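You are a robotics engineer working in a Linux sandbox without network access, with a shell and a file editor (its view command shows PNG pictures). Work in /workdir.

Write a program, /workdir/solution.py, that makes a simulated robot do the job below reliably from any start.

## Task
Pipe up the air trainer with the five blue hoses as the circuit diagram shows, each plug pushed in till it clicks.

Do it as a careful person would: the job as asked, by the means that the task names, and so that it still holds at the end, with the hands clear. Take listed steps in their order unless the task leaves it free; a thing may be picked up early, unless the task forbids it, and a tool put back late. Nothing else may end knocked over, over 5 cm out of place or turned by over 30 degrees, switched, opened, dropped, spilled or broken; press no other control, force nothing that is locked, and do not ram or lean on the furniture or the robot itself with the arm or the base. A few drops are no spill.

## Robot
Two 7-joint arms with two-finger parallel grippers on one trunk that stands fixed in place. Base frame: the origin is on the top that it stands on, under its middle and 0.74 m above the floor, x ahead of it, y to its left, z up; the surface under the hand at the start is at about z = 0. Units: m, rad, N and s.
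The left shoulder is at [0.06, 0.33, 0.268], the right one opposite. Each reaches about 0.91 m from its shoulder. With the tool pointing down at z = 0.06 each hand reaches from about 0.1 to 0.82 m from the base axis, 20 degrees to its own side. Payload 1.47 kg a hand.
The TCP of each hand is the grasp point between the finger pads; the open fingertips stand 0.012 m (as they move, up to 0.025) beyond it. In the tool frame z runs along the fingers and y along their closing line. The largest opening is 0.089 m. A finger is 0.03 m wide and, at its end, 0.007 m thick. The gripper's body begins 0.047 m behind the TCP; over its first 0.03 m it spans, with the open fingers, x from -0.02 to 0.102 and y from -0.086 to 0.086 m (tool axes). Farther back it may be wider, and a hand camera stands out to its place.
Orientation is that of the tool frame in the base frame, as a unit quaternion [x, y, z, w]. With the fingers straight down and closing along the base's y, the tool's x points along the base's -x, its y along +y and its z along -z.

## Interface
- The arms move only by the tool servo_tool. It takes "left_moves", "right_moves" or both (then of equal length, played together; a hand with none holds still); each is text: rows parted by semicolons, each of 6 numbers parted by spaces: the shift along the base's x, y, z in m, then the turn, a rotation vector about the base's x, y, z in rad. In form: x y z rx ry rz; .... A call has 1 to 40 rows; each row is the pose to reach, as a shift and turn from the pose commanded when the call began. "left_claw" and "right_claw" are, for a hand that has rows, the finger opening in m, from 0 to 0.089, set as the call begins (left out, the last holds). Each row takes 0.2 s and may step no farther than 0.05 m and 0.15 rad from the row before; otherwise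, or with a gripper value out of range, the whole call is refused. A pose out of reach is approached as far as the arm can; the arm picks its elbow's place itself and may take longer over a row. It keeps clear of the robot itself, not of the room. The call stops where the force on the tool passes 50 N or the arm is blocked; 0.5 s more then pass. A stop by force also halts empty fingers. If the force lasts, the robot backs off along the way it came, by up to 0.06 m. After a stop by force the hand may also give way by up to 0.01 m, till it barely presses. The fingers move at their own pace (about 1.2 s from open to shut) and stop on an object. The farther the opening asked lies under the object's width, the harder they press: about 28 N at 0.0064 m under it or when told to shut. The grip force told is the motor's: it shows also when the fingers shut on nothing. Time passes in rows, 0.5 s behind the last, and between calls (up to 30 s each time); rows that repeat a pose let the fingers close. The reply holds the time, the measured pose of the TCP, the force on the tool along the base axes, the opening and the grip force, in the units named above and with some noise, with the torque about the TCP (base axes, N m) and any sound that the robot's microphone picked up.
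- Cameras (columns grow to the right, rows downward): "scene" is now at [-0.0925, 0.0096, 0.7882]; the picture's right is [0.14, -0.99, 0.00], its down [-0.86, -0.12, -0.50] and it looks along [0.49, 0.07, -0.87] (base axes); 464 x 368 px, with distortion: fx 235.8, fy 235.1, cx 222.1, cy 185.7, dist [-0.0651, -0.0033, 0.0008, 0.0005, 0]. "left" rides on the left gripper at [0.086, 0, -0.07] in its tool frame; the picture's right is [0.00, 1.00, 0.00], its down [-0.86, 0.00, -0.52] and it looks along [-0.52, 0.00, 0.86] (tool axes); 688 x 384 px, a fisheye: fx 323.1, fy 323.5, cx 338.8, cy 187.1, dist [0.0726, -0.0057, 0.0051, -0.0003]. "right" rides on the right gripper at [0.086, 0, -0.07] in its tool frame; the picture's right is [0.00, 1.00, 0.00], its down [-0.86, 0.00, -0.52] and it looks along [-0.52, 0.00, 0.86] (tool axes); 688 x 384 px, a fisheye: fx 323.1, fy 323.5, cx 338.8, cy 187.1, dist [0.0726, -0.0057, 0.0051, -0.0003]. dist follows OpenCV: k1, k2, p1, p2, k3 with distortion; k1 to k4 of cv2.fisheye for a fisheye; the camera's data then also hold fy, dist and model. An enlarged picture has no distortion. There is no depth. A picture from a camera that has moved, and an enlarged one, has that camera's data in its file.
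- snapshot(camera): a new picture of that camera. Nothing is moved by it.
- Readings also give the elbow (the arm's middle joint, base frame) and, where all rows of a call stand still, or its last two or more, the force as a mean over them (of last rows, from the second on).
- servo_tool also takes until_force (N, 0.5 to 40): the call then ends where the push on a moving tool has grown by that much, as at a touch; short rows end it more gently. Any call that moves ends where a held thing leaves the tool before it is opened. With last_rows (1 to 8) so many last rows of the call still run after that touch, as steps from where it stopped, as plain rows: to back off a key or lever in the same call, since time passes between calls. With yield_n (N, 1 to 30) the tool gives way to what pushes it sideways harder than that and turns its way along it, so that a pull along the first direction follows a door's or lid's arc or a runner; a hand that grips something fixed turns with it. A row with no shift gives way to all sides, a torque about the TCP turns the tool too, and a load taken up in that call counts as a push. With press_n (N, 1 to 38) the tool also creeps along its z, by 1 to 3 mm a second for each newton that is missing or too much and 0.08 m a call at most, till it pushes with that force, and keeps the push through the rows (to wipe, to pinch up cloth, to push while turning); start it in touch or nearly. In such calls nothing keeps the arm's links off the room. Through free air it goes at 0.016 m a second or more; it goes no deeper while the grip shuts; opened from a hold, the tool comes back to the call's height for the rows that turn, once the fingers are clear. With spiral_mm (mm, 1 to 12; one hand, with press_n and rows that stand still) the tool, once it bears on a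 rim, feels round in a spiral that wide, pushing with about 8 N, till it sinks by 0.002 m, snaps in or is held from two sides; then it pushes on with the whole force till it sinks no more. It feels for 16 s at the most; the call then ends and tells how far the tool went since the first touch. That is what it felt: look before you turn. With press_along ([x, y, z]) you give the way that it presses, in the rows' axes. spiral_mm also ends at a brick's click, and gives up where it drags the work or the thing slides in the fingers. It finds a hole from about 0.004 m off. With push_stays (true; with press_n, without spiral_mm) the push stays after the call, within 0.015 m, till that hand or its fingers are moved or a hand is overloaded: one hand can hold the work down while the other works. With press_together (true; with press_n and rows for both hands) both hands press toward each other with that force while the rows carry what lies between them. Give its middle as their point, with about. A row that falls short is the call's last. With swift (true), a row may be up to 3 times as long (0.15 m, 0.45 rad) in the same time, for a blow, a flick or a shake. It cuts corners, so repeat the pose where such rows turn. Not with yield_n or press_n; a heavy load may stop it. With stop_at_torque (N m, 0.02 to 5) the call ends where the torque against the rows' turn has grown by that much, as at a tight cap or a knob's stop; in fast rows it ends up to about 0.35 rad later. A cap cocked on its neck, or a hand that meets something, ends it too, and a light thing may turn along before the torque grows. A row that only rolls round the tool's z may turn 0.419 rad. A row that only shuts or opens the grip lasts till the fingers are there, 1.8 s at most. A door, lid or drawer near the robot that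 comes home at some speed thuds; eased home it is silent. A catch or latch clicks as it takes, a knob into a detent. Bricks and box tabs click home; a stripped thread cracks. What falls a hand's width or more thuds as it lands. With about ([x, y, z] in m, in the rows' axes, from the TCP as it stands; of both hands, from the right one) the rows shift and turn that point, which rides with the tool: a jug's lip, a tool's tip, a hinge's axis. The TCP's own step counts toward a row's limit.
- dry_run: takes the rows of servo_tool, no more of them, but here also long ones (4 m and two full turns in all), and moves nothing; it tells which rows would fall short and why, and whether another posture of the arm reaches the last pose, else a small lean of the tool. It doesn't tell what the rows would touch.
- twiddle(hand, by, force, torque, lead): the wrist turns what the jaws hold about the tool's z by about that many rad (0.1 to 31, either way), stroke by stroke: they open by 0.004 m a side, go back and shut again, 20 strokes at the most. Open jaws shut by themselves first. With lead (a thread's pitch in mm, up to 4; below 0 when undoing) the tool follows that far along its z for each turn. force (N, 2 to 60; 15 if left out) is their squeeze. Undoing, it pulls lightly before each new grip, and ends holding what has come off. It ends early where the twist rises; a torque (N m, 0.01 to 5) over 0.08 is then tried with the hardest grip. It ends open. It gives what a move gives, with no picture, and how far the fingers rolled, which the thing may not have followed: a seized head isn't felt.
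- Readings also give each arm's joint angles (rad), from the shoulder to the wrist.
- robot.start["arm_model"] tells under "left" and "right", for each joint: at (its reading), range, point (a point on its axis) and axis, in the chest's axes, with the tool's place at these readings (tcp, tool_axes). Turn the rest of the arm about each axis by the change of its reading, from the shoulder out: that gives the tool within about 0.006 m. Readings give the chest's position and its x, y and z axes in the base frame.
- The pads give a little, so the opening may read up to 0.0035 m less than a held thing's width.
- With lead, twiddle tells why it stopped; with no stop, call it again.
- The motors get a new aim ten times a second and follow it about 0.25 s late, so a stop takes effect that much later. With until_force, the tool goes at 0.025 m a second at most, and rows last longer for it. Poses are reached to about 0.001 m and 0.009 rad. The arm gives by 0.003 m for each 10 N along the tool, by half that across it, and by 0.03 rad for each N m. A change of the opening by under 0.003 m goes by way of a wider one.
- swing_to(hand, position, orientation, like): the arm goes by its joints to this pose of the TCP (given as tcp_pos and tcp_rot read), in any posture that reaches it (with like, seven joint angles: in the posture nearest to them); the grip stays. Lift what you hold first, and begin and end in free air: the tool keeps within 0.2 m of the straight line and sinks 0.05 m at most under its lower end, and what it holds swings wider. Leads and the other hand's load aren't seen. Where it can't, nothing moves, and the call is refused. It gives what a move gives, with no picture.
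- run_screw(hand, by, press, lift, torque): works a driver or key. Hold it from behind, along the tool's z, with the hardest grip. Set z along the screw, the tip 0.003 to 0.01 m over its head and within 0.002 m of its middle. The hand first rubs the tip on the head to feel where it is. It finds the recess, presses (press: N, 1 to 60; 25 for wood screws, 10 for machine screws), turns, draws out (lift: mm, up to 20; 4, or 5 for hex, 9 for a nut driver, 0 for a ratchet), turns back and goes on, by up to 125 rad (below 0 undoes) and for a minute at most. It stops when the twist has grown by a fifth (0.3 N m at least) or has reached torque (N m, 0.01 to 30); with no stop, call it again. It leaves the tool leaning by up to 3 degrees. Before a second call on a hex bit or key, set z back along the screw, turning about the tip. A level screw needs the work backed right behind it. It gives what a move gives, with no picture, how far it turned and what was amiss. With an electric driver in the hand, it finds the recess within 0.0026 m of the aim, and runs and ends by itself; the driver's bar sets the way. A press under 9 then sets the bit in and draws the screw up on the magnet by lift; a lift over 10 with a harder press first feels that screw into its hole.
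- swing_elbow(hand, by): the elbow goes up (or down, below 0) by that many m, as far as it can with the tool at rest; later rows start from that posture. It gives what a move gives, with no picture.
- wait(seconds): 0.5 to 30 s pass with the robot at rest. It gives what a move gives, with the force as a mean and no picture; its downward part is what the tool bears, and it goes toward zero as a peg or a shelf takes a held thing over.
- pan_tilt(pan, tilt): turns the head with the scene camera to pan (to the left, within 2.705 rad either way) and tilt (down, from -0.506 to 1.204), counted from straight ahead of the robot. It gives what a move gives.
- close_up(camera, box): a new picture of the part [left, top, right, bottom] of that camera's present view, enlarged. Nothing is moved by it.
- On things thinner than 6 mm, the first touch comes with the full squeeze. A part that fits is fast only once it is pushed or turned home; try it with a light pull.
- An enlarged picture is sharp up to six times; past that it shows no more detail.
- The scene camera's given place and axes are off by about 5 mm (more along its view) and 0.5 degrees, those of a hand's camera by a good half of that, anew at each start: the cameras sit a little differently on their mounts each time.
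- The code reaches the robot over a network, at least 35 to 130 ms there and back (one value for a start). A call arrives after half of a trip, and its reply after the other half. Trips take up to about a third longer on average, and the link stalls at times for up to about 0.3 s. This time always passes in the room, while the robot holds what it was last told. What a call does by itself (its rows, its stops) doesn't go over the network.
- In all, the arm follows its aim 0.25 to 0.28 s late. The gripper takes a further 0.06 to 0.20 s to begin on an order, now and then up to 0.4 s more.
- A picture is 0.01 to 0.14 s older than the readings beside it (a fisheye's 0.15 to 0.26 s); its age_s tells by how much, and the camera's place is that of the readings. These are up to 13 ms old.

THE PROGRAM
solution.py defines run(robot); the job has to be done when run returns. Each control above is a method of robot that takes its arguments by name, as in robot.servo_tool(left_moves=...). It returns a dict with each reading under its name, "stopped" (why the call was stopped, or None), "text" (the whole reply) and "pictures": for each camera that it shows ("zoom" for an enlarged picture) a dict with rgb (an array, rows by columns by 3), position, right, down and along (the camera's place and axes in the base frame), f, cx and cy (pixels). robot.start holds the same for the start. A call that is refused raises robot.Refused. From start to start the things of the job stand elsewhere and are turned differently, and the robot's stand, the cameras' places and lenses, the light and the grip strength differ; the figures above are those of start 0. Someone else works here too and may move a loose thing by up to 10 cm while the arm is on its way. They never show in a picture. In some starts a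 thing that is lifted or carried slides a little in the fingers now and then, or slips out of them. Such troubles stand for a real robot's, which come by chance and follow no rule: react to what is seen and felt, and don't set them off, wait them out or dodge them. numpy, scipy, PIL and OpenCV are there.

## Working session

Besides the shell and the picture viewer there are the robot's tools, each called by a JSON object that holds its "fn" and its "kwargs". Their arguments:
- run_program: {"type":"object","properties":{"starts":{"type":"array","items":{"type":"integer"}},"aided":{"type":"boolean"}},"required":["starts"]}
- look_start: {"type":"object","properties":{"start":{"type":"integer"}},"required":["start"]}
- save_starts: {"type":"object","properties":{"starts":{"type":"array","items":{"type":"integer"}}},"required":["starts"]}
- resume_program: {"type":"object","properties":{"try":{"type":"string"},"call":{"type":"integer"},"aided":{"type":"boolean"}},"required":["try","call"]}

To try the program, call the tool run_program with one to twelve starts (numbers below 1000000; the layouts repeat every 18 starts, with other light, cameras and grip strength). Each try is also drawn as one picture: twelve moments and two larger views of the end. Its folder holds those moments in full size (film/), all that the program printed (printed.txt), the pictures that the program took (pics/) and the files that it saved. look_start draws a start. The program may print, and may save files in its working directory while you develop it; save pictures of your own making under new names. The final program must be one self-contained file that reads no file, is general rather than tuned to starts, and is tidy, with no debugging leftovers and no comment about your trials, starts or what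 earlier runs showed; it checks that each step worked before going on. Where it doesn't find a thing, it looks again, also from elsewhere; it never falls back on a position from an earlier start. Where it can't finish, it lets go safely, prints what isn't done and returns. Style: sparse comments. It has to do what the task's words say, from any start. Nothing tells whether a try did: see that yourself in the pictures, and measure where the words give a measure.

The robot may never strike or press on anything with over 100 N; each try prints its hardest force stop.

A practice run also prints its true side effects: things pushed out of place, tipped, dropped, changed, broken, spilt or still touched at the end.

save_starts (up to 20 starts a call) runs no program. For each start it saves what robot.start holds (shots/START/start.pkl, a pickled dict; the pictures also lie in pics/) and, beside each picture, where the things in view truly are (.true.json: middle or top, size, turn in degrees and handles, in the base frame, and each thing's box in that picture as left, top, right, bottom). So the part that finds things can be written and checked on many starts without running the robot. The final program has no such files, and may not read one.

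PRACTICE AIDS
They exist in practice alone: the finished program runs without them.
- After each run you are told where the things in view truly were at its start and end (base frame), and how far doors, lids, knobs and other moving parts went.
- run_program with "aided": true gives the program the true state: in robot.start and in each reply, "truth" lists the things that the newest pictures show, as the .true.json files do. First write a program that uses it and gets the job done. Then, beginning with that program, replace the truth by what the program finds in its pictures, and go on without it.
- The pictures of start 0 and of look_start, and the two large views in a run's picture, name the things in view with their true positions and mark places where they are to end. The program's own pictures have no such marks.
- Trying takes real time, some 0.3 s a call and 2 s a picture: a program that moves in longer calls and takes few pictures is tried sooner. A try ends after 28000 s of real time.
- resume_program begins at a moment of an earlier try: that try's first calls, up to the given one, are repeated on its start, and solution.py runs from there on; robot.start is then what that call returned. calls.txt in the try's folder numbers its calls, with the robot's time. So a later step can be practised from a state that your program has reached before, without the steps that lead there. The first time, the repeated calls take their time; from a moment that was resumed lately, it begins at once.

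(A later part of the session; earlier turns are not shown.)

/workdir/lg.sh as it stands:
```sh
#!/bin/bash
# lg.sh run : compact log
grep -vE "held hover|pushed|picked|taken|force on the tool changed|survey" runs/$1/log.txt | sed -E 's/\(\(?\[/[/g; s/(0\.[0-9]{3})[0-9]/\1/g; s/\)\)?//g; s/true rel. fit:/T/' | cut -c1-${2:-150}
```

{"fn": "run_program", "kwargs": {"starts": [54,55,56,57,58,59,60,61,62,63,64,65]}}

```text
start 54: the program ran to its end; ended at 1086 s after 537 calls; force stops 0; side effects: none; picture: runs/031_start54/film.png
truly, at the start (base frame, m): air hose middle [0.314, 0.615, 0.003]; hose plug middle [0.211, 0.602, 0.006], turned 87.0 degrees; hose plug middle [0.213, 0.638, 0.006], turned -93.0 degrees; air hose middle [0.413, 0.539, 0.003]; hose plug middle [0.309, 0.538, 0.006], turned 81.0 degrees; hose plug middle [0.314, 0.573, 0.006], turned -99.0 degrees; air hose middle [0.345, -0.418, 0.003]; hose plug middle [0.238, -0.42, 0.006], turned 68.0 degrees; hose plug middle [0.252, -0.387, 0.006], turned -112.0 degrees; air hose middle [0.504, -0.419, 0.003]; hose plug middle [0.419, -0.479, 0.006], turned 115.0 degrees; hose plug middle [0.404, -0.446, 0.006], turned -67.0 degrees; air hose middle [0.582, -0.277, 0.003]; hose plug middle [0.602, -0.175, 0.006], turned -21.0 degrees; hose plug middle [0.635, -0.188, 0.006], turned 159.0 degrees; circuit diagram middle [0.6, 0.107, 0.133], turned -88.0 degrees
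truly, at the end (base frame, m): air hose middle [0.394, 0.12, 0.084]; hose plug middle [0.344, 0.065, 0.066], turned -63.0 degrees; hose plug middle [0.383, 0.224, 0.066], turned 163.0 degrees; air hose middle [0.35, 0.027, 0.073]; hose plug middle [0.418, 0.078, 0.067], turned -75.0 degrees; hose plug middle [0.356, 0.017, 0.066], turned 160.0 degrees; air hose middle [0.348, 0.202, 0.092]; hose plug middle [0.297, 0.26, 0.066], turned -140.0 degrees; hose plug middle [0.332, 0.114, 0.066], turned 16.0 degrees; air hose middle [0.206, 0.228, 0.083]; hose plug middle [0.249, 0.248, 0.066], turned 93.0 degrees; hose plug middle [0.244, 0.16, 0.066], turned 103.0 degrees; air hose middle [0.249, 0.178, 0.112]; hose plug middle [0.32, 0.163, 0.066], turned -87.0 degrees; hose plug middle [0.255, 0.116, 0.066], turned 49.0 degrees
truly, parts that move: red air button slides from 0 (shut) to 3 (open) mm: -0 at the start, -0 to -0 on the way, -0 at the end
All five hoses have clicked in at both ends.

start 55: the program ran to its end; ended at 1272 s after 586 calls; force stops 0; side effects: none; picture: runs/031_start55/film.png
truly, at the start (base frame, m): air hose middle [0.349, 0.512, 0.003]; hose plug middle [0.245, 0.52, 0.006], turned 75.0 degrees; hose plug middle [0.254, 0.555, 0.006], turned -105.0 degrees; air hose middle [0.425, 0.447, 0.003]; hose plug middle [0.324, 0.424, 0.006], turned 93.0 degrees; hose plug middle [0.322, 0.461, 0.006], turned -88.0 degrees; air hose middle [0.239, -0.537, 0.007]; hose plug middle [0.135, -0.531, 0.006], turned 72.0 degrees; hose plug middle [0.146, -0.497, 0.006], turned -107.0 degrees; air hose middle [0.303, -0.553, 0.003]; hose plug middle [0.206, -0.514, 0.006], turned 57.0 degrees; hose plug middle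 [0.225, -0.483, 0.006], turned -123.0 degrees; air hose middle [0.496, -0.352, 0.003]; hose plug middle [0.466, -0.252, 0.006], turned 7.0 degrees; hose plug middle [0.502, -0.248, 0.006], turned -173.0 degrees; circuit diagram middle [0.553, 0.002, 0.133], turned -92.0 degrees
truly, at the end (base frame, m): air hose middle [0.197, -0.116, 0.078]; hose plug middle [0.185, -0.099, 0.066], turned -78.0 degrees; hose plug middle [0.271, -0.08, 0.066], turned 130.0 degrees; air hose middle [0.24, 0.04, 0.11]; hose plug middle [0.319, 0.062, 0.066], turned -168.0 degrees; hose plug middle [0.201, -0.051, 0.066], turned -46.0 degrees; air hose middle [0.266, 0.073, 0.083]; hose plug middle [0.266, 0.138, 0.066], turned -140.0 degrees; hose plug middle [0.217, -0.004, 0.066], turned 37.0 degrees; air hose middle [0.223, 0.127, 0.087]; hose plug middle [0.218, 0.154, 0.066], turned -140.0 degrees; hose plug middle [0.167, 0.082, 0.066], turned 37.0 degrees; air hose middle [0.19, 0.079, 0.078]; hose plug middle [0.234, 0.043, 0.066], turned 69.0 degrees; hose plug middle [0.153, 0.039, 0.066], turned 133.0 degrees
truly, parts that move: red air button slides from 0 (shut) to 3 (open) mm: -0 at the start, -0 to -0 on the way, -0 at the end
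Trying again: the right hand ended 0.208 m and 0.01 rad short (stopped in row 9 (right hand): the held thing left the tool; the commanded pose is now the measured one).
All five hoses have clicked in at both ends.

start 56: the program ran to its end; ended at 1080 s after 522 calls; force stops 0; side effects: none; picture: runs/031_start56/film.png
truly, at the start (base frame, m): air hose middle [0.34, 0.493, 0.003]; hose plug middle [0.234, 0.503, 0.006], turned 62.0 degrees; hose plug middle [0.251, 0.535, 0.006], turned -118.0 degrees; air hose middle [0.495, 0.386, 0.003]; hose plug middle [0.399, 0.425, 0.006], turned 58.0 degrees; hose plug middle [0.418, 0.456, 0.006], turned -129.0 degrees; air hose middle [0.272, -0.366, 0.003]; hose plug middle [0.193, -0.434, 0.006], turned 121.0 degrees; hose plug middle [0.174, -0.403, 0.006], turned -59.0 degrees; air hose middle [0.302, -0.548, 0.003]; hose plug middle [0.198, -0.55, 0.006], turned 81.0 degrees; hose plug middle [0.204, -0.514, 0.006], turned -99.0 degrees; air hose middle [0.455, -0.384, 0.003]; hose plug middle [0.498, -0.289, 0.006], turned -35.0 degrees; hose plug middle [0.528, -0.31, 0.006], turned 145.0 degrees; air trainer middle [0.316, 0.005, 0.029], turned -78.0 degrees
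truly, at the end (base frame, m): air hose middle [0.375, -0.126, 0.094]; hose plug middle [0.404, -0.047, 0.066], turned -75.0 degrees; hose plug middle [0.34, -0.107, 0.067], turned 165.0 degrees; air hose middle [0.38, -0.005, 0.086]; hose plug middle [0.33, -0.058, 0.066], turned -68.0 degrees; hose plug middle [0.372, 0.099, 0.066], turned 164.0 degrees; air hose middle [0.318, 0.075, 0.082]; hose plug middle [0.287, 0.137, 0.066], turned -122.0 degrees; hose plug middle [0.319, -0.009, 0.066], turned 133.0 degrees; air hose middle [0.246, 0.055, 0.073]; hose plug middle [0.238, 0.126, 0.066], turned 61.0 degrees; hose plug middle [0.232, 0.038, 0.066], turned 162.0 degrees; air hose middle [0.248, 0.061, 0.104]; hose plug middle [0.308, 0.039, 0.066], turned -93.0 degrees; hose plug middle [0.241, -0.006, 0.066], turned 41.0 degrees
truly, parts that move: red air button slides from 0 (shut) to 3 (open) mm: -0 at the start, -0 to -0 on the way, -0 at the end
All five hoses have clicked in at both ends.

start 57: the program ran to its end; ended at 1794 s after 814 calls; force stops 0; side effects: none; picture: runs/031_start57/film.png
truly, at the start (base frame, m): air hose middle [0.277, 0.558, 0.003]; hose plug middle [0.173, 0.568, 0.006], turned 75.0 degrees; hose plug middle [0.183, 0.603, 0.006], turned -106.0 degrees; air hose middle [0.383, 0.511, 0.004]; hose plug middle [0.278, 0.511, 0.006], turned 80.0 degrees; hose plug middle [0.285, 0.547, 0.006], turned 63.0 degrees; air hose middle [0.262, -0.314, 0.003]; hose plug middle [0.178, -0.374, 0.006], turned 116.0 degrees; hose plug middle [0.162, -0.342, 0.006], turned -64.0 degrees; air hose middle [0.366, -0.457, 0.003]; hose plug middle [0.262, -0.451, 0.006], turned 77.0 degrees; hose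 plug middle [0.27, -0.416, 0.006], turned -103.0 degrees; air hose middle [0.565, -0.358, 0.003]; hose plug middle [0.533, -0.259, 0.006], turned 8.0 degrees; hose plug middle [0.569, -0.254, 0.006], turned -172.0 degrees; air trainer middle [0.302, -0.006, 0.029], turned -88.0 degrees
truly, at the end (base frame, m): air hose middle [0.338, -0.142, 0.089]; hose plug middle [0.306, -0.121, 0.067], turned -56.0 degrees; hose plug middle [0.379, -0.073, 0.066], turned 126.0 degrees; air hose middle [0.365, -0.026, 0.086]; hose plug middle [0.304, -0.071, 0.066], turned -63.0 degrees; hose plug middle [0.374, 0.077, 0.067], turned 154.0 degrees; air hose middle [0.32, 0.07, 0.08]; hose plug middle [0.296, 0.129, 0.066], turned -135.0 degrees; hose plug middle [0.302, -0.021, 0.066], turned 60.0 degrees; air hose middle [0.233, 0.03, 0.071]; hose plug middle [0.226, -0.004, 0.066], turned -26.0 degrees; hose plug middle [0.301, 0.029, 0.066], turned -118.0 degrees; air hose middle [0.244, 0.054, 0.072]; hose plug middle [0.246, 0.127, 0.066], turned 39.0 degrees; hose plug middle [0.225, 0.041, 0.066], turned 151.0 degrees
truly, parts that move: red air button slides from 0 (shut) to 3 (open) mm: -0 at the start, -0 to -0 on the way, -0 at the end
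Trying again: the left arm was stopped (stopped (left hand): the held thing left the tool; the commanded pose is now the measured one).
Trying again: the left hand ended 0.046 m and 0.01 rad short (stopped in row 5 (left hand): the force on the tool changed by as much as was asked; the commanded pose now lies on the row's line, as far along as the tool got).
Trying again: the left hand ended 0.046 m and 0.01 rad short (stopped in row 5 (left hand): the force on the tool changed by as much as was asked; the commanded pose now lies on the row's line, as far along as the tool got).
All five hoses have clicked in at both ends.

start 58: the program ran to its end; ended at 3850 s after 1615 calls; force stops 0; side effects: none; picture: runs/031_start58/film.png
truly, at the start (base frame, m): air hose middle [0.408, 0.445, 0.003]; hose plug middle [0.308, 0.419, 0.006], turned -83.0 degrees; hose plug middle [0.304, 0.456, 0.006], turned -86.0 degrees; air hose middle [0.366, 0.394, 0.004]; hose plug middle [0.274, 0.344, 0.006], turned 109.0 degrees; hose plug middle [0.263, 0.378, 0.006], turned -69.0 degrees; air hose middle [0.234, -0.582, 0.004]; hose plug middle [0.14, -0.611, 0.006], turned 112.0 degrees; hose plug middle [0.127, -0.578, 0.006], turned -68.0 degrees; air hose middle [0.314, -0.533, 0.003]; hose plug middle [0.226, -0.59, 0.006], turned 114.0 degrees; hose plug middle [0.212, -0.557, 0.006], turned -67.0 degrees; air hose middle [0.491, -0.488, 0.003]; hose plug middle [0.5, -0.384, 0.006], turned -15.0 degrees; circuit diagram middle [0.551, -0.126, 0.133], turned -95.0 degrees; air trainer middle [0.284, -0.088, 0.029], turned -84.0 degrees
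truly, at the end (base frame, m): air hose middle [0.349, -0.103, 0.085]; hose plug middle [0.291, -0.152, 0.066], turned -60.0 degrees; hose plug middle [0.352, -0.001, 0.069], turned 151.0 degrees; air hose middle [0.344, -0.177, 0.059]; hose plug middle [0.296, -0.202, 0.067], turned 93.0 degrees; hose plug middle [0.366, -0.151, 0.069], turned -75.0 degrees; air hose middle [0.257, -0.012, 0.082]; hose plug middle [0.205, -0.045, 0.066], turned -148.0 degrees; hose plug middle [0.221, 0.042, 0.066], turned 44.0 degrees; air hose middle [0.233, -0.089, 0.083]; hose plug middle [0.281, -0.053, 0.067], turned 34.0 degrees; hose plug middle [0.209, -0.09, 0.066], turned 156.0 degrees; air hose middle [0.303, -0.019, 0.086]; hose plug middle [0.271, 0.047, 0.066], turned -148.0 degrees; hose plug middle [0.286, -0.103, 0.066], turned 40.0 degrees; red air button middle [0.211, -0.155, 0.052], slid to -0.0 (shut 0.0, open 0.003)
truly, parts that move: red air button slides from 0 (shut) to 3 (open) mm: -0 at the start, -0 to -0 on the way, -0 at the end
Trying again: no loose hose lies within reach.
Trying again: the left arm was stopped (stopped (left hand): the arm was blocked; the commanded pose is now the measured one).
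Trying again: the left hand ended 0.047 m and 0.01 rad short (stopped in row 4 (left hand): the force on the tool changed by as much as was asked; the commanded pose now lies on the row's line, as far along as the tool got).
Trying again: the hose's loose end is out of reach.
Trying again: the right hand ended 0.064 m and 0.00 rad short (stopped in row 16 (right hand): the force on the tool changed by as much as was asked; the commanded pose now lies on the row's line, as far along as the tool got).
Trying again: the right hand ended 0.043 m and 0.00 rad short (stopped in row 5 (right hand): the force on the tool changed by as much as was asked; the commanded pose now lies on the row's line, as far along as the tool got).
Trying again: the right hand ended 0.044 m and 0.00 rad short (stopped in row 6 (right hand): the force on the tool changed by as much as was asked; the commanded pose now lies on the row's line, as far along as the tool got).
Trying again: the right hand ended 0.042 m and 0.01 rad short (stopped in row 6 (right hand): the force on the tool changed by as much as was asked; the commanded pose now lies on the row's line, as far along as the tool got).
Trying again: the hose's loose end did not come to lie ready.
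Trying again: the right hand ended 0.007 m and 0.01 rad short (stopped in row 16 (right hand): the force on the tool changed by as much as was asked; the commanded pose now lies on the row's line, as far along as the tool got).
All five hoses have clicked in at both ends.

start 59: the program ran to its end; ended at 3592 s after 1522 calls; force stops 0; side effects: ac hose a on the floor; ac hose b on the floor; picture: runs/031_start59/film.png
truly, at the start (base frame, m): air hose middle [0.438, 0.543, 0.003]; hose plug middle [0.335, 0.527, 0.006], turned 89.0 degrees; hose plug middle [0.335, 0.563, 0.006], turned -91.0 degrees; air hose middle [0.421, 0.468, 0.003]; hose plug middle [0.32, 0.444, 0.006], turned 94.0 degrees; hose plug middle [0.318, 0.48, 0.006], turned -86.0 degrees; air hose middle [0.233, -0.552, 0.003]; hose plug middle [0.13, -0.538, 0.006], turned 72.0 degrees; hose plug middle [0.141, -0.503, 0.006], turned -108.0 degrees; air hose middle [0.415, -0.599, 0.002]; hose plug middle [0.315, -0.585, 0.006], turned 80.0 degrees; hose plug middle [0.32, -0.548, 0.006], turned 72.0 degrees; air hose middle [0.52, -0.367, 0.003]; hose plug middle [0.497, -0.265, 0.006], turned 3.0 degrees; hose plug middle [0.533, -0.264, 0.006], turned -178.0 degrees; circuit diagram middle [0.56, -0.001, 0.133], turned -91.0 degrees
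truly, at the end (base frame, m): air hose middle [0.283, -0.027, 0.086]; hose plug middle [0.23, -0.113, 0.066], turned 134.0 degrees; hose plug middle [0.344, 0.003, 0.066], turned 42.0 degrees; air hose middle [0.264, 0.026, 0.081]; hose plug middle [0.289, 0.078, 0.066], turned -145.0 degrees; hose plug middle [0.245, -0.066, 0.067], turned -56.0 degrees; air hose middle [0.213, 0.016, 0.072]; hose plug middle [0.259, -0.018, 0.066], turned 75.0 degrees; hose plug middle [0.178, -0.024, 0.066], turned 126.0 degrees; air hose middle [0.244, 0.058, 0.081]; hose plug middle [0.192, 0.019, 0.066], turned -139.0 degrees; hose plug middle [0.241, 0.092, 0.066], turned 51.0 degrees
truly, parts that move: red air button slides from 0 (shut) to 3 (open) mm: -0 at the start, -0 to -0 on the way, -0 at the end
Trying again: the right fingers missed the hose.
Trying again: no loose hose lies within reach.
Trying again: no loose hose lies within reach.
Trying again: no loose hose lies within reach.
Trying again: no loose hose lies within reach.
Trying again: no loose hose lies within reach.
Trying again: no loose hose lies within reach.
Trying again: no loose hose lies within reach.
Trying again: no loose hose lies within reach.
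Trying again: no loose hose lies within reach.
Trying again: no loose hose lies within reach.
Trying again: no loose hose lies within reach.
Trying again: no loose hose lies within reach.
Trying again: no loose hose lies within reach.
Trying again: no loose hose lies within reach.
Trying again: no loose hose lies within reach.
Trying again: no loose hose lies within reach.
Trying again: no loose hose lies within reach.
Trying again: no loose hose lies within reach.
Trying again: the left hand ended 0.037 m and 0.01 rad short (stopped in row 7 (left hand): the force on the tool changed by as much as was asked; the commanded pose now lies on the row's line, as far along as the tool got).
Not done: too many tries failed. Without a plug: cylinder B, main valve B.

start 60: the program ran to its end; ended at 1160 s after 548 calls; force stops 0; side effects: none; picture: runs/031_start60/film.png
truly, at the start (base frame, m): air hose middle [0.319, 0.478, 0.003]; hose plug middle [0.222, 0.439, 0.006], turned 102.0 degrees; hose plug middle [0.215, 0.474, 0.006], turned -78.0 degrees; air hose middle [0.443, 0.41, 0.003]; hose plug middle [0.345, 0.374, 0.006], turned 100.0 degrees; hose plug middle [0.338, 0.41, 0.006], turned -80.0 degrees; air hose middle [0.312, -0.506, 0.005]; hose plug middle [0.194, -0.5, 0.006], turned 81.0 degrees; hose plug middle [0.235, -0.456, 0.006], turned 78.0 degrees; air hose middle [0.347, -0.524, 0.003]; hose plug middle [0.263, -0.584, 0.006], turned 115.0 degrees; hose plug middle [0.247, -0.552, 0.006], turned 106.0 degrees; air hose middle [0.534, -0.491, 0.003]; hose plug middle [0.525, -0.387, 0.006], turned -5.0 degrees; hose plug middle [0.561, -0.39, 0.006], turned 175.0 degrees; air trainer middle [0.285, -0.053, 0.029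], turned -87.0 degrees
truly, at the end (base frame, m): air hose middle [0.307, -0.181, 0.08]; hose plug middle [0.364, -0.119, 0.066], turned -69.0 degrees; hose plug middle [0.291, -0.168, 0.068], turned 143.0 degrees; air hose middle [0.335, -0.066, 0.082]; hose plug middle [0.357, 0.031, 0.067], turned -60.0 degrees; hose plug middle [0.289, -0.118, 0.066], turned 117.0 degrees; air hose middle [0.309, 0.022, 0.092]; hose plug middle [0.279, 0.082, 0.067], turned -145.0 degrees; hose plug middle [0.286, -0.067, 0.066], turned 38.0 degrees; air hose middle [0.252, 0.05, 0.077]; hose plug middle [0.208, -0.006, 0.066], turned -144.0 degrees; hose plug middle [0.229, 0.08, 0.066], turned 40.0 degrees; air hose middle [0.232, -0.005, 0.071]; hose plug middle [0.284, -0.018, 0.066], turned 81.0 degrees; hose plug middle [0.21, -0.051, 0.066], turned 154.0 degrees
truly, parts that move: red air button slides from 0 (shut) to 3 (open) mm: -0 at the start, -0 to -0 on the way, -0 at the end
All five hoses have clicked in at both ends.

start 61: the program ran to its end; ended at 4905 s after 1870 calls; force stops 0; side effects: none; picture: runs/031_start61/film.png
truly, at the start (base frame, m): air hose middle [0.221, 0.47, 0.003]; hose plug middle [0.128, 0.518, 0.006], turned 55.0 degrees; hose plug middle [0.15, 0.547, 0.006], turned 52.0 degrees; air hose middle [0.273, 0.466, 0.005]; hose plug middle [0.18, 0.424, 0.006], turned -75.0 degrees; hose plug middle [0.167, 0.454, 0.006], turned 90.0 degrees; air hose middle [0.184, -0.449, 0.003]; hose plug middle [0.08, -0.459, 0.006], turned 86.0 degrees; hose plug middle [0.083, -0.423, 0.006], turned -94.0 degrees; air hose middle [0.185, -0.579, 0.003]; hose plug middle [0.08, -0.584, 0.006], turned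 83.0 degrees; hose plug middle [0.085, -0.548, 0.006], turned -97.0 degrees; air hose middle [0.461, -0.398, 0.003]; hose plug middle [0.453, -0.295, 0.006], turned -5.0 degrees; hose plug middle [0.489, -0.298, 0.006], turned 174.0 degrees; circuit diagram middle [0.503, -0.039, 0.133], turned -88.0 degrees
truly, at the end (base frame, m): air hose middle [0.217, -0.119, 0.067]; hose plug middle [0.269, -0.074, 0.066], turned 108.0 degrees; hose plug middle [0.187, -0.106, 0.066], turned 78.0 degrees; air hose middle [0.265, -0.022, 0.083]; hose plug middle [0.196, -0.056, 0.066], turned -55.0 degrees; hose plug middle [0.294, 0.074, 0.069], turned 115.0 degrees; air hose middle [0.24, 0.081, 0.084]; hose plug middle [0.204, -0.007, 0.066], turned -161.0 degrees; hose plug middle [0.229, 0.141, 0.067], turned 47.0 degrees; air hose middle [0.142, 0.071, 0.087]; hose plug middle [0.18, 0.149, 0.066], turned 26.0 degrees; hose plug middle [0.141, 0.07, 0.066], turned 143.0 degrees; air hose middle [0.208, 0.058, 0.091]; hose plug middle [0.208, 0.079, 0.031], turned -8.0 degrees; hose plug middle [0.134, 0.025, 0.067], turned 155.0 degrees
truly, parts that move: red air button slides from 0 (shut) to 3 (open) mm: -0 at the start, -0 to -0 on the way, -0 at the end
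Trying again: the left hand ended 0.026 m and 0.00 rad short (stopped in row 10 (left hand): the force on the tool changed by as much as was asked; the commanded pose now lies on the row's line, as far along as the tool got).
Trying again: the left hand ended 0.004 m and 0.00 rad short (stopped in row 15 (left hand): the force on the tool changed by as much as was asked; the commanded pose now lies on the row's line, as far along as the tool got).
Trying again: the left hand ended 0.035 m and 0.01 rad short (stopped in row 7 (left hand): the force on the tool changed by as much as was asked; the commanded pose now lies on the row's line, as far along as the tool got).
Trying again: the left hand ended 0.103 m and 0.00 rad short (stopped in row 10 (left hand): the force on the tool changed by as much as was asked; the commanded pose now lies on the row's line, as far along as the tool got).
Trying again: the hose's loose end did not come to lie ready.
Trying again: the hose's loose end did not come to lie ready.
Trying again: the hose's loose end did not come to lie ready.
Trying again: the left fingers missed the hose.
Not done: too many tries failed. Without a plug: main valve X.

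start 62: the program ran to its end; ended at 3783 s after 1582 calls; force stops 0; side effects: none; picture: runs/031_start62/film.png
truly, at the start (base frame, m): air hose middle [0.397, 0.512, 0.003]; hose plug middle [0.293, 0.511, 0.006], turned -101.0 degrees; hose plug middle [0.299, 0.547, 0.006], turned -100.0 degrees; air hose middle [0.25, 0.499, 0.003]; hose plug middle [0.166, 0.489, 0.006], turned 118.0 degrees; hose plug middle [0.149, 0.521, 0.006], turned -63.0 degrees; air hose middle [0.232, -0.457, 0.003]; hose plug middle [0.13, -0.475, 0.006], turned 90.0 degrees; hose plug middle [0.13, -0.439, 0.006], turned -90.0 degrees; air hose middle [0.377, -0.591, 0.003]; hose plug middle [0.273, -0.588, 0.006], turned 78.0 degrees; hose plug middle [0.281, -0.552, 0.006], turned 79.0 degrees; air hose middle [0.432, -0.411, 0.003]; hose plug middle [0.441, -0.307, 0.006], turned -15.0 degrees; hose plug middle [0.476, -0.317, 0.006], turned 165.0 degrees; circuit diagram middle [0.503, 0.025, 0.133], turned -85.0 degrees
truly, at the end (base frame, m): air hose middle [0.276, 0.014, 0.084]; hose plug middle [0.28, 0.118, 0.066], turned -24.0 degrees; hose plug middle [0.219, -0.034, 0.066], turned 116.0 degrees; air hose middle [0.242, 0.078, 0.115]; hose plug middle [0.3, 0.071, 0.038], turned -72.0 degrees; hose plug middle [0.259, 0.053, 0.029], turned -100.0 degrees; air hose middle [0.237, 0.095, 0.095]; hose plug middle [0.214, 0.016, 0.066], turned -129.0 degrees; hose plug middle [0.2, 0.166, 0.066], turned 37.0 degrees; air hose middle [0.167, 0.128, 0.077]; hose plug middle [0.134, 0.074, 0.066], turned -100.0 degrees; hose plug middle [0.151, 0.161, 0.066], turned 42.0 degrees; air hose middle [0.14, 0.091, 0.115]; hose plug middle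 [0.138, 0.029, 0.066], turned -144.0 degrees; hose plug middle [0.21, 0.066, 0.066], turned 63.0 degrees
truly, parts that move: red air button slides from 0 (shut) to 3 (open) mm: -0 at the start, -0 to -0 on the way, -0 at the end
Trying again: the left fingers missed the hose.
Trying again: no loose hose lies within reach.
Trying again: no loose hose lies within reach.
Trying again: the right hand ended 0.048 m and 0.01 rad short (stopped in row 4 (right hand): the force on the tool changed by as much as was asked; the commanded pose now lies on the row's line, as far along as the tool got).
Trying again: the right hand ended 0.049 m and 0.01 rad short (stopped in row 4 (right hand): the force on the tool changed by as much as was asked; the commanded pose now lies on the row's line, as far along as the tool got).
Trying again: the left hand ended 0.047 m and 0.01 rad short (stopped in row 4 (left hand): the force on the tool changed by as much as was asked; the commanded pose now lies on the row's line, as far along as the tool got).
Trying again: no loose hose lies within reach.
Trying again: no loose hose lies within reach.
Trying again: no loose hose lies within reach.
Trying again: no loose hose lies within reach.
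Trying again: no loose hose lies within reach.
Trying again: no loose hose lies within reach.
Trying again: no loose hose lies within reach.
Trying again: no loose hose lies within reach.
Trying again: no loose hose lies within reach.
Trying again: no loose hose lies within reach.
Trying again: no loose hose lies within reach.
Trying again: no loose hose lies within reach.
Not done: too many tries failed. Without a plug: cylinder B, main valve B.

start 63: the program ran to its end; ended at 1259 s after 585 calls; force stops 0; side effects: none; picture: runs/031_start63/film.png
truly, at the start (base frame, m): air hose middle [0.385, 0.603, 0.003]; hose plug middle [0.288, 0.565, 0.006], turned 102.0 degrees; hose plug middle [0.281, 0.6, 0.006], turned -78.0 degrees; air hose middle [0.325, 0.514, 0.003]; hose plug middle [0.221, 0.51, 0.006], turned 82.0 degrees; hose plug middle [0.226, 0.546, 0.006], turned -98.0 degrees; air hose middle [0.243, -0.445, 0.008]; hose plug middle [0.139, -0.432, 0.006], turned 70.0 degrees; hose plug middle [0.151, -0.398, 0.006], turned 71.0 degrees; air hose middle [0.326, -0.414, 0.003]; hose plug middle [0.234, -0.462, 0.006], turned 107.0 degrees; hose plug middle [0.223, -0.428, 0.006], turned -77.0 degrees; air hose middle [0.54, -0.346, 0.003]; hose plug middle [0.512, -0.246, 0.006], turned 6.0 degrees; hose plug middle [0.548, -0.242, 0.006], turned -174.0 degrees; circuit diagram middle [0.55, 0.012, 0.133], turned -93.0 degrees
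truly, at the end (base frame, m): air hose middle [0.23, -0.084, 0.078]; hose plug middle [0.217, -0.064, 0.066], turned -41.0 degrees; hose plug middle [0.299, -0.034, 0.066], turned 115.0 degrees; air hose middle [0.296, 0.016, 0.086]; hose plug middle [0.226, -0.015, 0.066], turned -69.0 degrees; hose plug middle [0.326, 0.114, 0.066], turned 147.0 degrees; air hose middle [0.183, 0.124, 0.114]; hose plug middle [0.244, 0.083, 0.066], turned -110.0 degrees; hose plug middle [0.165, 0.067, 0.066], turned 18.0 degrees; air hose middle [0.266, 0.112, 0.073]; hose plug middle [0.235, 0.034, 0.066], turned -103.0 degrees; hose plug middle [0.262, 0.181, 0.067], turned 34.0 degrees; air hose middle [0.181, 0.119, 0.089]; hose plug middle [0.213, 0.191, 0.066], turned 27.0 degrees; hose plug middle [0.173, 0.112, 0.066], turned 139.0 degrees
truly, parts that move: red air button slides from 0 (shut) to 3 (open) mm: -0 at the start, -0 to -0 on the way, -0 at the end
All five hoses have clicked in at both ends.

start 64: the program ran to its end; ended at 1105 s after 556 calls; force stops 0; side effects: none; picture: runs/031_start64/film.png
truly, at the start (base frame, m): air hose middle [0.472, 0.588, 0.004]; hose plug middle [0.372, 0.562, 0.006], turned -79.0 degrees; hose plug middle [0.368, 0.597, 0.006], turned -85.0 degrees; air hose middle [0.37, 0.542, 0.003]; hose plug middle [0.277, 0.497, 0.006], turned 106.0 degrees; hose plug middle [0.267, 0.532, 0.006], turned -74.0 degrees; air hose middle [0.415, -0.361, 0.003]; hose plug middle [0.34, -0.434, 0.006], turned 125.0 degrees; hose plug middle [0.32, -0.404, 0.006], turned -56.0 degrees; air hose middle [0.327, -0.47, 0.003]; hose plug middle [0.243, -0.52, 0.006], turned 127.0 degrees; hose plug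 middle [0.222, -0.491, 0.006], turned -54.0 degrees; air hose middle [0.546, -0.398, 0.003]; hose plug middle [0.51, -0.3, 0.006], turned 10.0 degrees; hose plug middle [0.546, -0.294, 0.006], turned -170.0 degrees; air trainer middle [0.309, 0.051, 0.029], turned -74.0 degrees
truly, at the end (base frame, m): air hose middle [0.37, -0.056, 0.068]; hose plug middle [0.401, 0.004, 0.066], turned 111.0 degrees; hose plug middle [0.341, -0.06, 0.067], turned 77.0 degrees; air hose middle [0.372, 0.046, 0.083]; hose plug middle [0.327, -0.012, 0.067], turned -58.0 degrees; hose plug middle [0.359, 0.148, 0.066], turned 141.0 degrees; air hose middle [0.253, 0.076, 0.089]; hose plug middle [0.299, 0.084, 0.066], turned 80.0 degrees; hose plug middle [0.236, 0.035, 0.066], turned 169.0 degrees; air hose middle [0.231, 0.099, 0.072]; hose plug middle [0.223, 0.166, 0.066], turned 57.0 degrees; hose plug middle [0.223, 0.078, 0.066], turned 139.0 degrees; air hose middle [0.29, 0.079, 0.094]; hose plug middle [0.271, 0.18, 0.066], turned 39.0 degrees; hose plug middle [0.313, 0.036, 0.066], turned 167.0 degrees
truly, parts that move: red air button slides from 0 (shut) to 3 (open) mm: -0 at the start, -0 to -0 on the way, -0 at the end
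Trying again: the left hand ended 0.199 m and 0.01 rad short (stopped in row 9 (left hand): the held thing left the tool; the commanded pose is now the measured one).
Trying again: the left fingers missed the hose.
All five hoses have clicked in at both ends.

start 65: the program ran to its end; ended at 1374 s after 640 calls; force stops 0; side effects: none; picture: runs/031_start65/film.png
truly, at the start (base frame, m): air hose middle [0.23, 0.491, 0.003]; hose plug middle [0.128, 0.516, 0.006], turned 67.0 degrees; hose plug middle [0.143, 0.549, 0.006], turned -113.0 degrees; air hose middle [0.331, 0.431, 0.004]; hose plug middle [0.228, 0.442, 0.006], turned 74.0 degrees; hose plug middle [0.238, 0.476, 0.006], turned 54.0 degrees; air hose middle [0.285, -0.386, 0.003]; hose plug middle [0.192, -0.432, 0.006], turned 106.0 degrees; hose plug middle [0.181, -0.397, 0.006], turned -74.0 degrees; air hose middle [0.3, -0.544, 0.003]; hose plug middle [0.202, -0.51, 0.006], turned 61.0 degrees; hose plug middle [0.219, -0.479, 0.006], turned -119.0 degrees; air hose middle [0.503, -0.399, 0.003]; hose plug middle [0.521, -0.296, 0.006], turned -20.0 degrees; hose plug middle [0.555, -0.308, 0.006], turned 160.0 degrees; circuit diagram middle [0.557, -0.013, 0.133], turned -88.0 degrees
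truly, at the end (base frame, m): air hose middle [0.256, 0.016, 0.099]; hose plug middle [0.206, -0.08, 0.066], turned 139.0 degrees; hose plug middle [0.326, 0.031, 0.066], turned 40.0 degrees; air hose middle [0.215, -0.148, 0.068]; hose plug middle [0.189, -0.127, 0.066], turned -80.0 degrees; hose plug middle [0.275, -0.11, 0.066], turned -51.0 degrees; air hose middle [0.239, 0.022, 0.09]; hose plug middle [0.274, 0.108, 0.066], turned 46.0 degrees; hose plug middle [0.223, -0.033, 0.066], turned 130.0 degrees; air hose middle [0.193, 0.05, 0.098]; hose plug middle [0.24, 0.014, 0.066], turned 70.0 degrees; hose plug middle [0.159, 0.012, 0.066], turned 139.0 degrees; air hose middle [0.217, 0.091, 0.076]; hose plug middle [0.174, 0.054, 0.066], turned -113.0 degrees; hose plug middle [0.227, 0.125, 0.066], turned 40.0 degrees
truly, parts that move: red air button slides from 0 (shut) to 3 (open) mm: -0 at the start, -0 to -0 on the way, -0 at the end
Trying again: the left hand ended 0.015 m and 0.01 rad short (stopped in row 7 (left hand): the held thing left the tool; the commanded pose is now the measured one).
Trying again: the left fingers missed the hose.
All five hoses have clicked in at both ends.
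```

```bash
cd /workdir; cp -r src tmp/src_031; bash lg.sh 031_start59 170 | head -70
```

```text
#33 track 1. [0. 0.] 0.
#36 scan left 299 [0.317 0.480], -176, 69, 0, [0.335 0.563], 177, 69, 1, [0.320 0.444], -178, 69, 0, [0.334 0.526], 179, 69, 0
#40 scan right 352 [0.429 -0.617], 13, 17, 1, [0.320 -0.549], 164, 68, 1, [0.498 -0.265], 90, 69, 0, [0.131 -0.538], 164, 69, 0, [0.315 -0.585], 162, 24, 1, [0.142 -0.504
#44 pick right [0.320 -0.549] [0.321 -0.549], 162.2918, True
#48 scan right 355 [0.429 -0.618], 12, 17, 1, [0.315 -0.585], 161, 21, 1, [0.535 -0.264], 90, 70, 0, [0.143 -0.503], 163, 69, 0, [0.321 -0.549], 164, 42, 1, [0.132 -0.538
#52 pick right [0.429 -0.618] (
#56 scan right 351 [0.429 -0.618], 13, 17, 1, [0.314 -0.585], 162, 23, 1, [0.320 -0.549], 164, 44, 1, [0.131 -0.538], 163, 69, 0, [0.497 -0.266], 90, 69, 0, [0.533 -0.264
#60 pick right [0.314 -0.585] [0.314 -0.584], 158.656, True
#64 scan right 348 [0.430 -0.618], 13, 17, 1, [0.131 -0.538], 164, 69, 0, [0.315 -0.585], 161, 22, 1, [0.321 -0.549], 164, 42, 1, [0.142 -0.504], 164, 69, 0, [0.534 -0.26
#64 pinch Loose right [0.523 -0.439 0.024] [0. 0. -1.] 0. 0.191
#72 lane [0.38 -0.351 0.] 210. 0.09
#83 scan right 328 [0.429 -0.617], 12, 17, 1, [0.132 -0.538], 163, 69, 0, [0.315 -0.584], 161, 21, 1, [0.142 -0.503], 164, 69, 0, [0.321 -0.548], 164, 42, 1, [0.413 -0.40
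#87 pick right [0.413 -0.404] [0.413 -0.403], 22.826, False
#98 held before [1.3846 0. -0.845] -4.1976 1.787 T None
#108 approach left supply P2 0.9 0.28 0. 0.07
#118     servo_tool 236.2 stopped in row 4 (left hand: it sank and bears again, or is held from (heard: snap
#118 insert supply P2 True [0.001 0.001 0.006] [0. 0.1 1.1]
#124 loose end (0.007
#128 pick left [0.399 0.299] [0.399 0.298], 43.4306, False
#139 held before [0.640 0. -0.200] 0.528 1.8123 T None
#153 insert button valve P True [-0.000 0.000 0.007] [0.1 0.9 1.3]
#155 SNAG 0 [0.192 0.018 0.162] [-0.5 -0.1 -0.9] [-0.04 -0.01 -0.04]
#162 track 0.977 [0. 0.] 0.
#165 scan left 292 [0.335 0.527], 178, 69, 0, [0.320 0.445], -176, 69, 0, [0.318 0.480], -176, 69, 0, [0.335 0.563], 178, 69, 1
#169 scan right 195 [0.429 -0.618], 13, 17, 1, [0.315 -0.585], 161, 23, 1, [0.321 -0.549], 164, 44, 1, [0.131 -0.539], 164, 69, 0, [0.143 -0.505], 163, 69, 0
#169 pinch Loose right [0.285 -0.591 0.024] [0. 0. -1.] 0.25 0.166
#172 TROUBLE the right fingers missed the hose
#173     servo_tool 348.1 None (heard: thud, thud
#178 track 0.976 [0. 0.] 0.
#181 scan left 290 [0.335 0.527], 179, 69, 0, [0.318 0.480], -176, 69, 0, [0.320 0.444], -176, 69, 0, [0.335 0.563], 178, 69, 1
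#185 scan right 125 [0.133 -0.538], 164, 69, 0, [0.143 -0.503], 163, 69, 0
#185 pinch Loose right [0.305 -0.568 0.024] [0. 0. -1.] 0.05 0.186
#193 lane [0.29 -0.471 0.] 90. 0.09
#204 scan right 111 [0.326 -0.482], -89, 34, 0, [0.218 -0.464], -104, 26, 0
#208 pick right [0.326 -0.482] [0.326 -0.483], -90.338, False
#219 held before [-0.461 0. -0.533] 0.318 1.8324 T None
#229 approach left main valve X 1.3 0.28 0. 0.069
#239 insert main valve X True [-0.000 0.000 0.007] [-0.4 0.6 0.8]
#245 loose end (0.006
#249 pick left [0.328 0.230] [0.327 0.232], 90.884, False
#260 held before [-1.4725 -0. -0.620] -3.0957 1.7806 T None
#276     servo_tool 575.4 None (heard: snap
#277 insert button valve A True [0.000 0.000 0.002] [-3.5 -5.4 19.7]
#283 track 0.950 [0. 0.] 0.
#286 scan right 0 (
#290 scan left 289 [0.335 0.563], 179, 69, 1, [0.334 0.527], 178, 69, 0, [0.318 0.480], -177, 69, 0, [0.320 0.444], -176, 69, 0
#294 pick left [0.318 0.480] [0.319 0.480], -176.7667, False
#305 held before [1.8462 0. -0.731] -1.8854 1.7408 T None
#314 approach right main valve P -1. 0.28 0. 0.062
#324 insert main valve P True [0.000 0.000 0.008] [-0.6 -0.8 1.2]
#330 loose end (0.008
#334 pick right [0.383 -0.279] [0.383 -0.281], -64.9053, False
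#345 held before [-1.011 0. -2.9658] -0.108 1.8376 T None
#360     servo_tool 751.1 stopped in row 4 (left hand: it sank and bears again, or is held from (heard: snap
#360 insert supply P1 True [-0.000 0.000 0.002] [0.6 1.2 0.4]
#366 track 0.922 [0. 0.] 0.
#369 scan right 0 (
#373 scan left 148 [0.334 0.527], 179, 69, 0, [0.335 0.563], 179, 69, 1
#373 pinch Loose left [0.505 0.528 0.024] [0. 0. -1.] 0.15 0.206
#381 lane [0.35 0.368 0.] 330. 0.09
#392 scan left 136 [0.408 0.423], 130, 69, 0, [0.332 0.354], 146, 69, 0
#396 pick left [0.408 0.423] [0.408 0.423], 130.398, False
#407 held before [-0.042 0. 0.533] -1.3189 1.7826 T None
#415 approach right main valve A -0.8 0.28 0. 0.067
#425 insert main valve A True [0.000 -0.000 0.008] [-0.2 -1.1 -0.1]
#431 loose end (0.016
#435 pick right [0.396 -0.297] [0.397 -0.299], -60.642, False
#446 held before [-0.373 -0. -0.149] -2.522 1.9117 T None
#459     servo_tool 973.4 None (heard: snap
#460 insert cylinder A True [0.001 -0.000 0.004] [2.5 -0.1 0.8]
```

View /workdir/runs/031_start59/film.png

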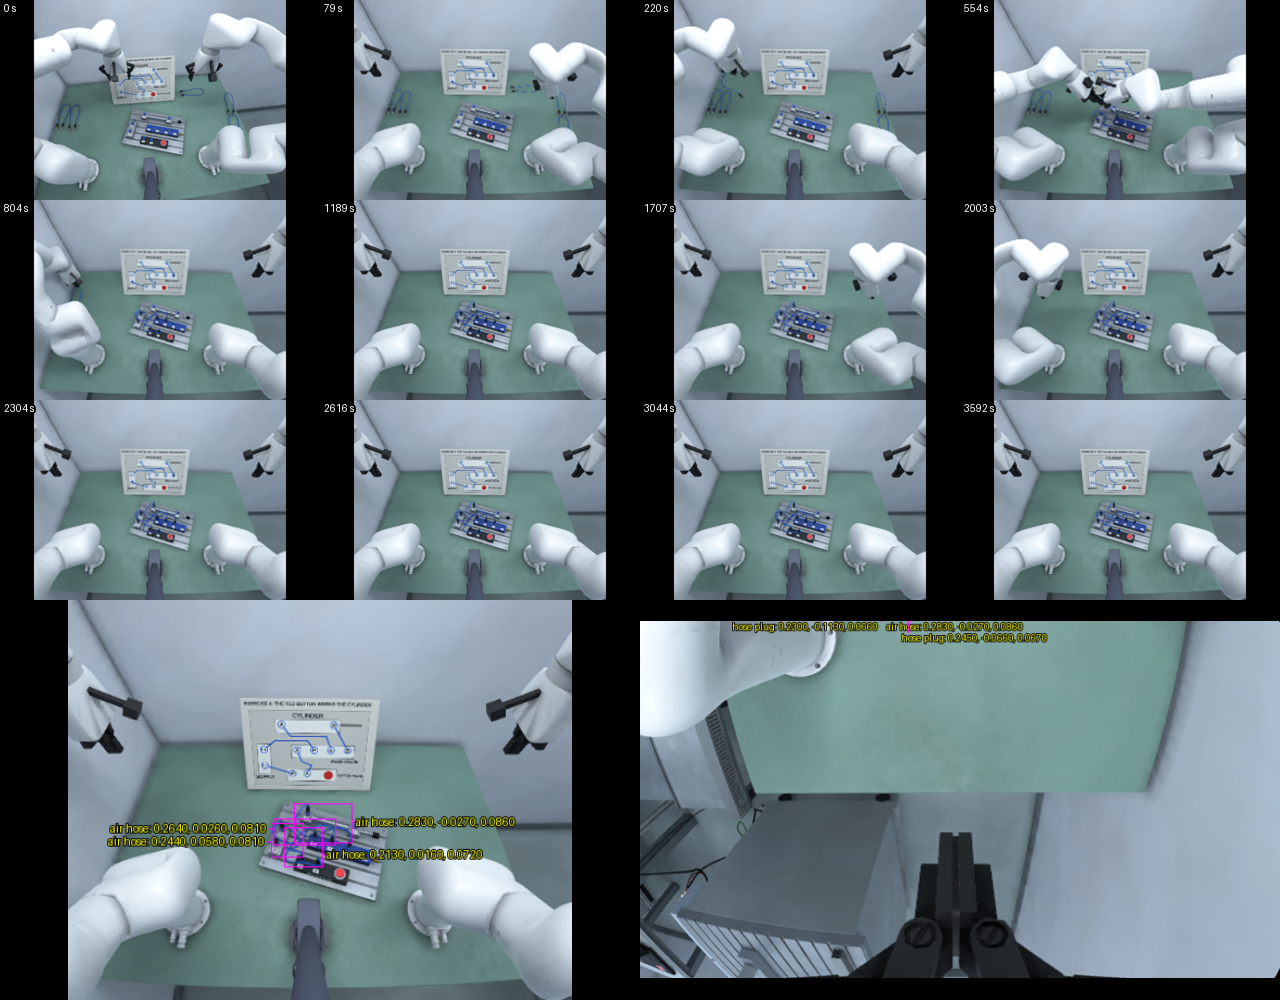

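```bash
cd /workdir; ls runs/031_start59/pics | head -60 | xargs; sed -n 165,176p runs/031_start59/calls.txt | cut -c1-200; grep -E "^#(40|169|17[0-3]) " runs/031_start59/log.txt | cut -c1-600; cat mont.py
```

```text
000_left.json 000_left.png 000_right.json 000_right.png 000_scene.json 000_scene.png 004_scene.json 004_scene.png 007_scene.json 007_scene.png 008_scene.json 008_scene.png 009_zoom.json 009_zoom.png 010_scene.json 010_scene.png 011_zoom.json 011_zoom.png 015_zoom.json 015_zoom.png 019_zoom.json 019_zoom.png 022_zoom.json 022_zoom.png 028_zoom.json 028_zoom.png 032_zoom.json 032_zoom.png 035_zoom.json 035_zoom.png 038_scene.json 038_scene.png 039_zoom.json 039_zoom.png 043_left.json 043_left.png 049_right.json 049_right.png 054_zoom.json 054_zoom.png 059_right.json 059_right.png 064_zoom.json 064_zoom.png 069_right.json 069_right.png 074_zoom.json 074_zoom.png 079_right.json 079_right.png 1000_left.json 1000_left.png 1004_left.json 1004_left.png 1008_right.json 1008_right.png 1011_right.json 1011_right.png 1016_scene.json 1016_scene.png
165 324.0 s snapshot
166 330.5 s swing_to
167 335.8 s swing_to
168 336.9 s wait
169 337.0 s snapshot
170 342.1 s swing_to
171 343.1 s servo_tool
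172 346.9 s servo_tool
173 348.1 s servo_tool
174 353.5 s servo_tool
175 354.5 s servo_tool
176 359.8 s swing_to
#40 scan right 352 (([0.4291 -0.6175], 13, 17, 1), ([0.3209 -0.549], 164, 68, 1), ([0.4982 -0.2658], 90, 69, 0), ([0.1319 -0.5385], 164, 69, 0), ([0.3151 -0.5851], 162, 24, 1), ([0.1428 -0.5042], 164, 69, 0), ([0.5344 -0.2643], 91, 69, 0))
#169 scan right 195 (([0.4297 -0.6186], 13, 17, 1), ([0.3155 -0.5856], 161, 23, 1), ([0.3213 -0.5496], 164, 44, 1), ([0.1318 -0.5394], 164, 69, 0), ([0.143 -0.505], 163, 69, 0))
#169 pinch Loose right [0.2859 -0.5912 0.0248] [0. 0. -1.] 0.25 0.1668
#172     servo_tool 346.9 stopped in row 3 (right hand): the force on the tool changed by as muc ()
#172 picked 0. 0.0074 [0.0601 0.3595 -7.4]
#172 TROUBLE the right fingers missed the hose
#173     servo_tool 348.1 None (heard: thud, thud)
import sys,cv2,numpy as np
# mont.py cols width files...
cols,w=int(sys.argv[1]),int(sys.argv[2])
ims=[]
for f in sys.argv[3:]:
    im=cv2.imread(f); im=cv2.resize(im,(w,int(im.shape[0]*w/im.shape[1])),interpolation=cv2.INTER_AREA)
    cv2.putText(im,'/'.join(f.split('/')[1::2]),(4,14),0,0.45,(0,255,255)); ims.append(im)
rows=[]
for i in range(0,len(ims),cols):
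    r=ims[i:i+cols]; h=max(x.shape[0] for x in r)
    r=[np.pad(x,((0,h-x.shape[0]),(0,0),(0,0))) for x in r]+[np.zeros((h,w,3),np.uint8)]*(cols-len(r))
    rows.append(np.hstack(r))
cv2.imwrite('tmp/a.png',np.vstack(rows))
```

```bash
cd /workdir; ls runs/031_start59/pics/*_right.png | sort -V | sed -n 1,12p | xargs; f=$(ls runs/031_start59/pics/*_right.png | sort -V | awk -F/ '{split($NF,a,"_"); if (a[1]+0>190 && a[1]+0<235) print}'); echo $f; python3 mont.py 2 688 runs/031_start59/pics/000_right.png runs/031_start59/pics/049_right.png $f
```

```text
runs/031_start59/pics/000_right.png runs/031_start59/pics/049_right.png runs/031_start59/pics/059_right.png runs/031_start59/pics/069_right.png runs/031_start59/pics/079_right.png runs/031_start59/pics/104_right.png runs/031_start59/pics/203_right.png runs/031_start59/pics/221_right.png runs/031_start59/pics/243_right.png runs/031_start59/pics/330_right.png runs/031_start59/pics/376_right.png runs/031_start59/pics/417_right.png
runs/031_start59/pics/203_right.png runs/031_start59/pics/221_right.png
```

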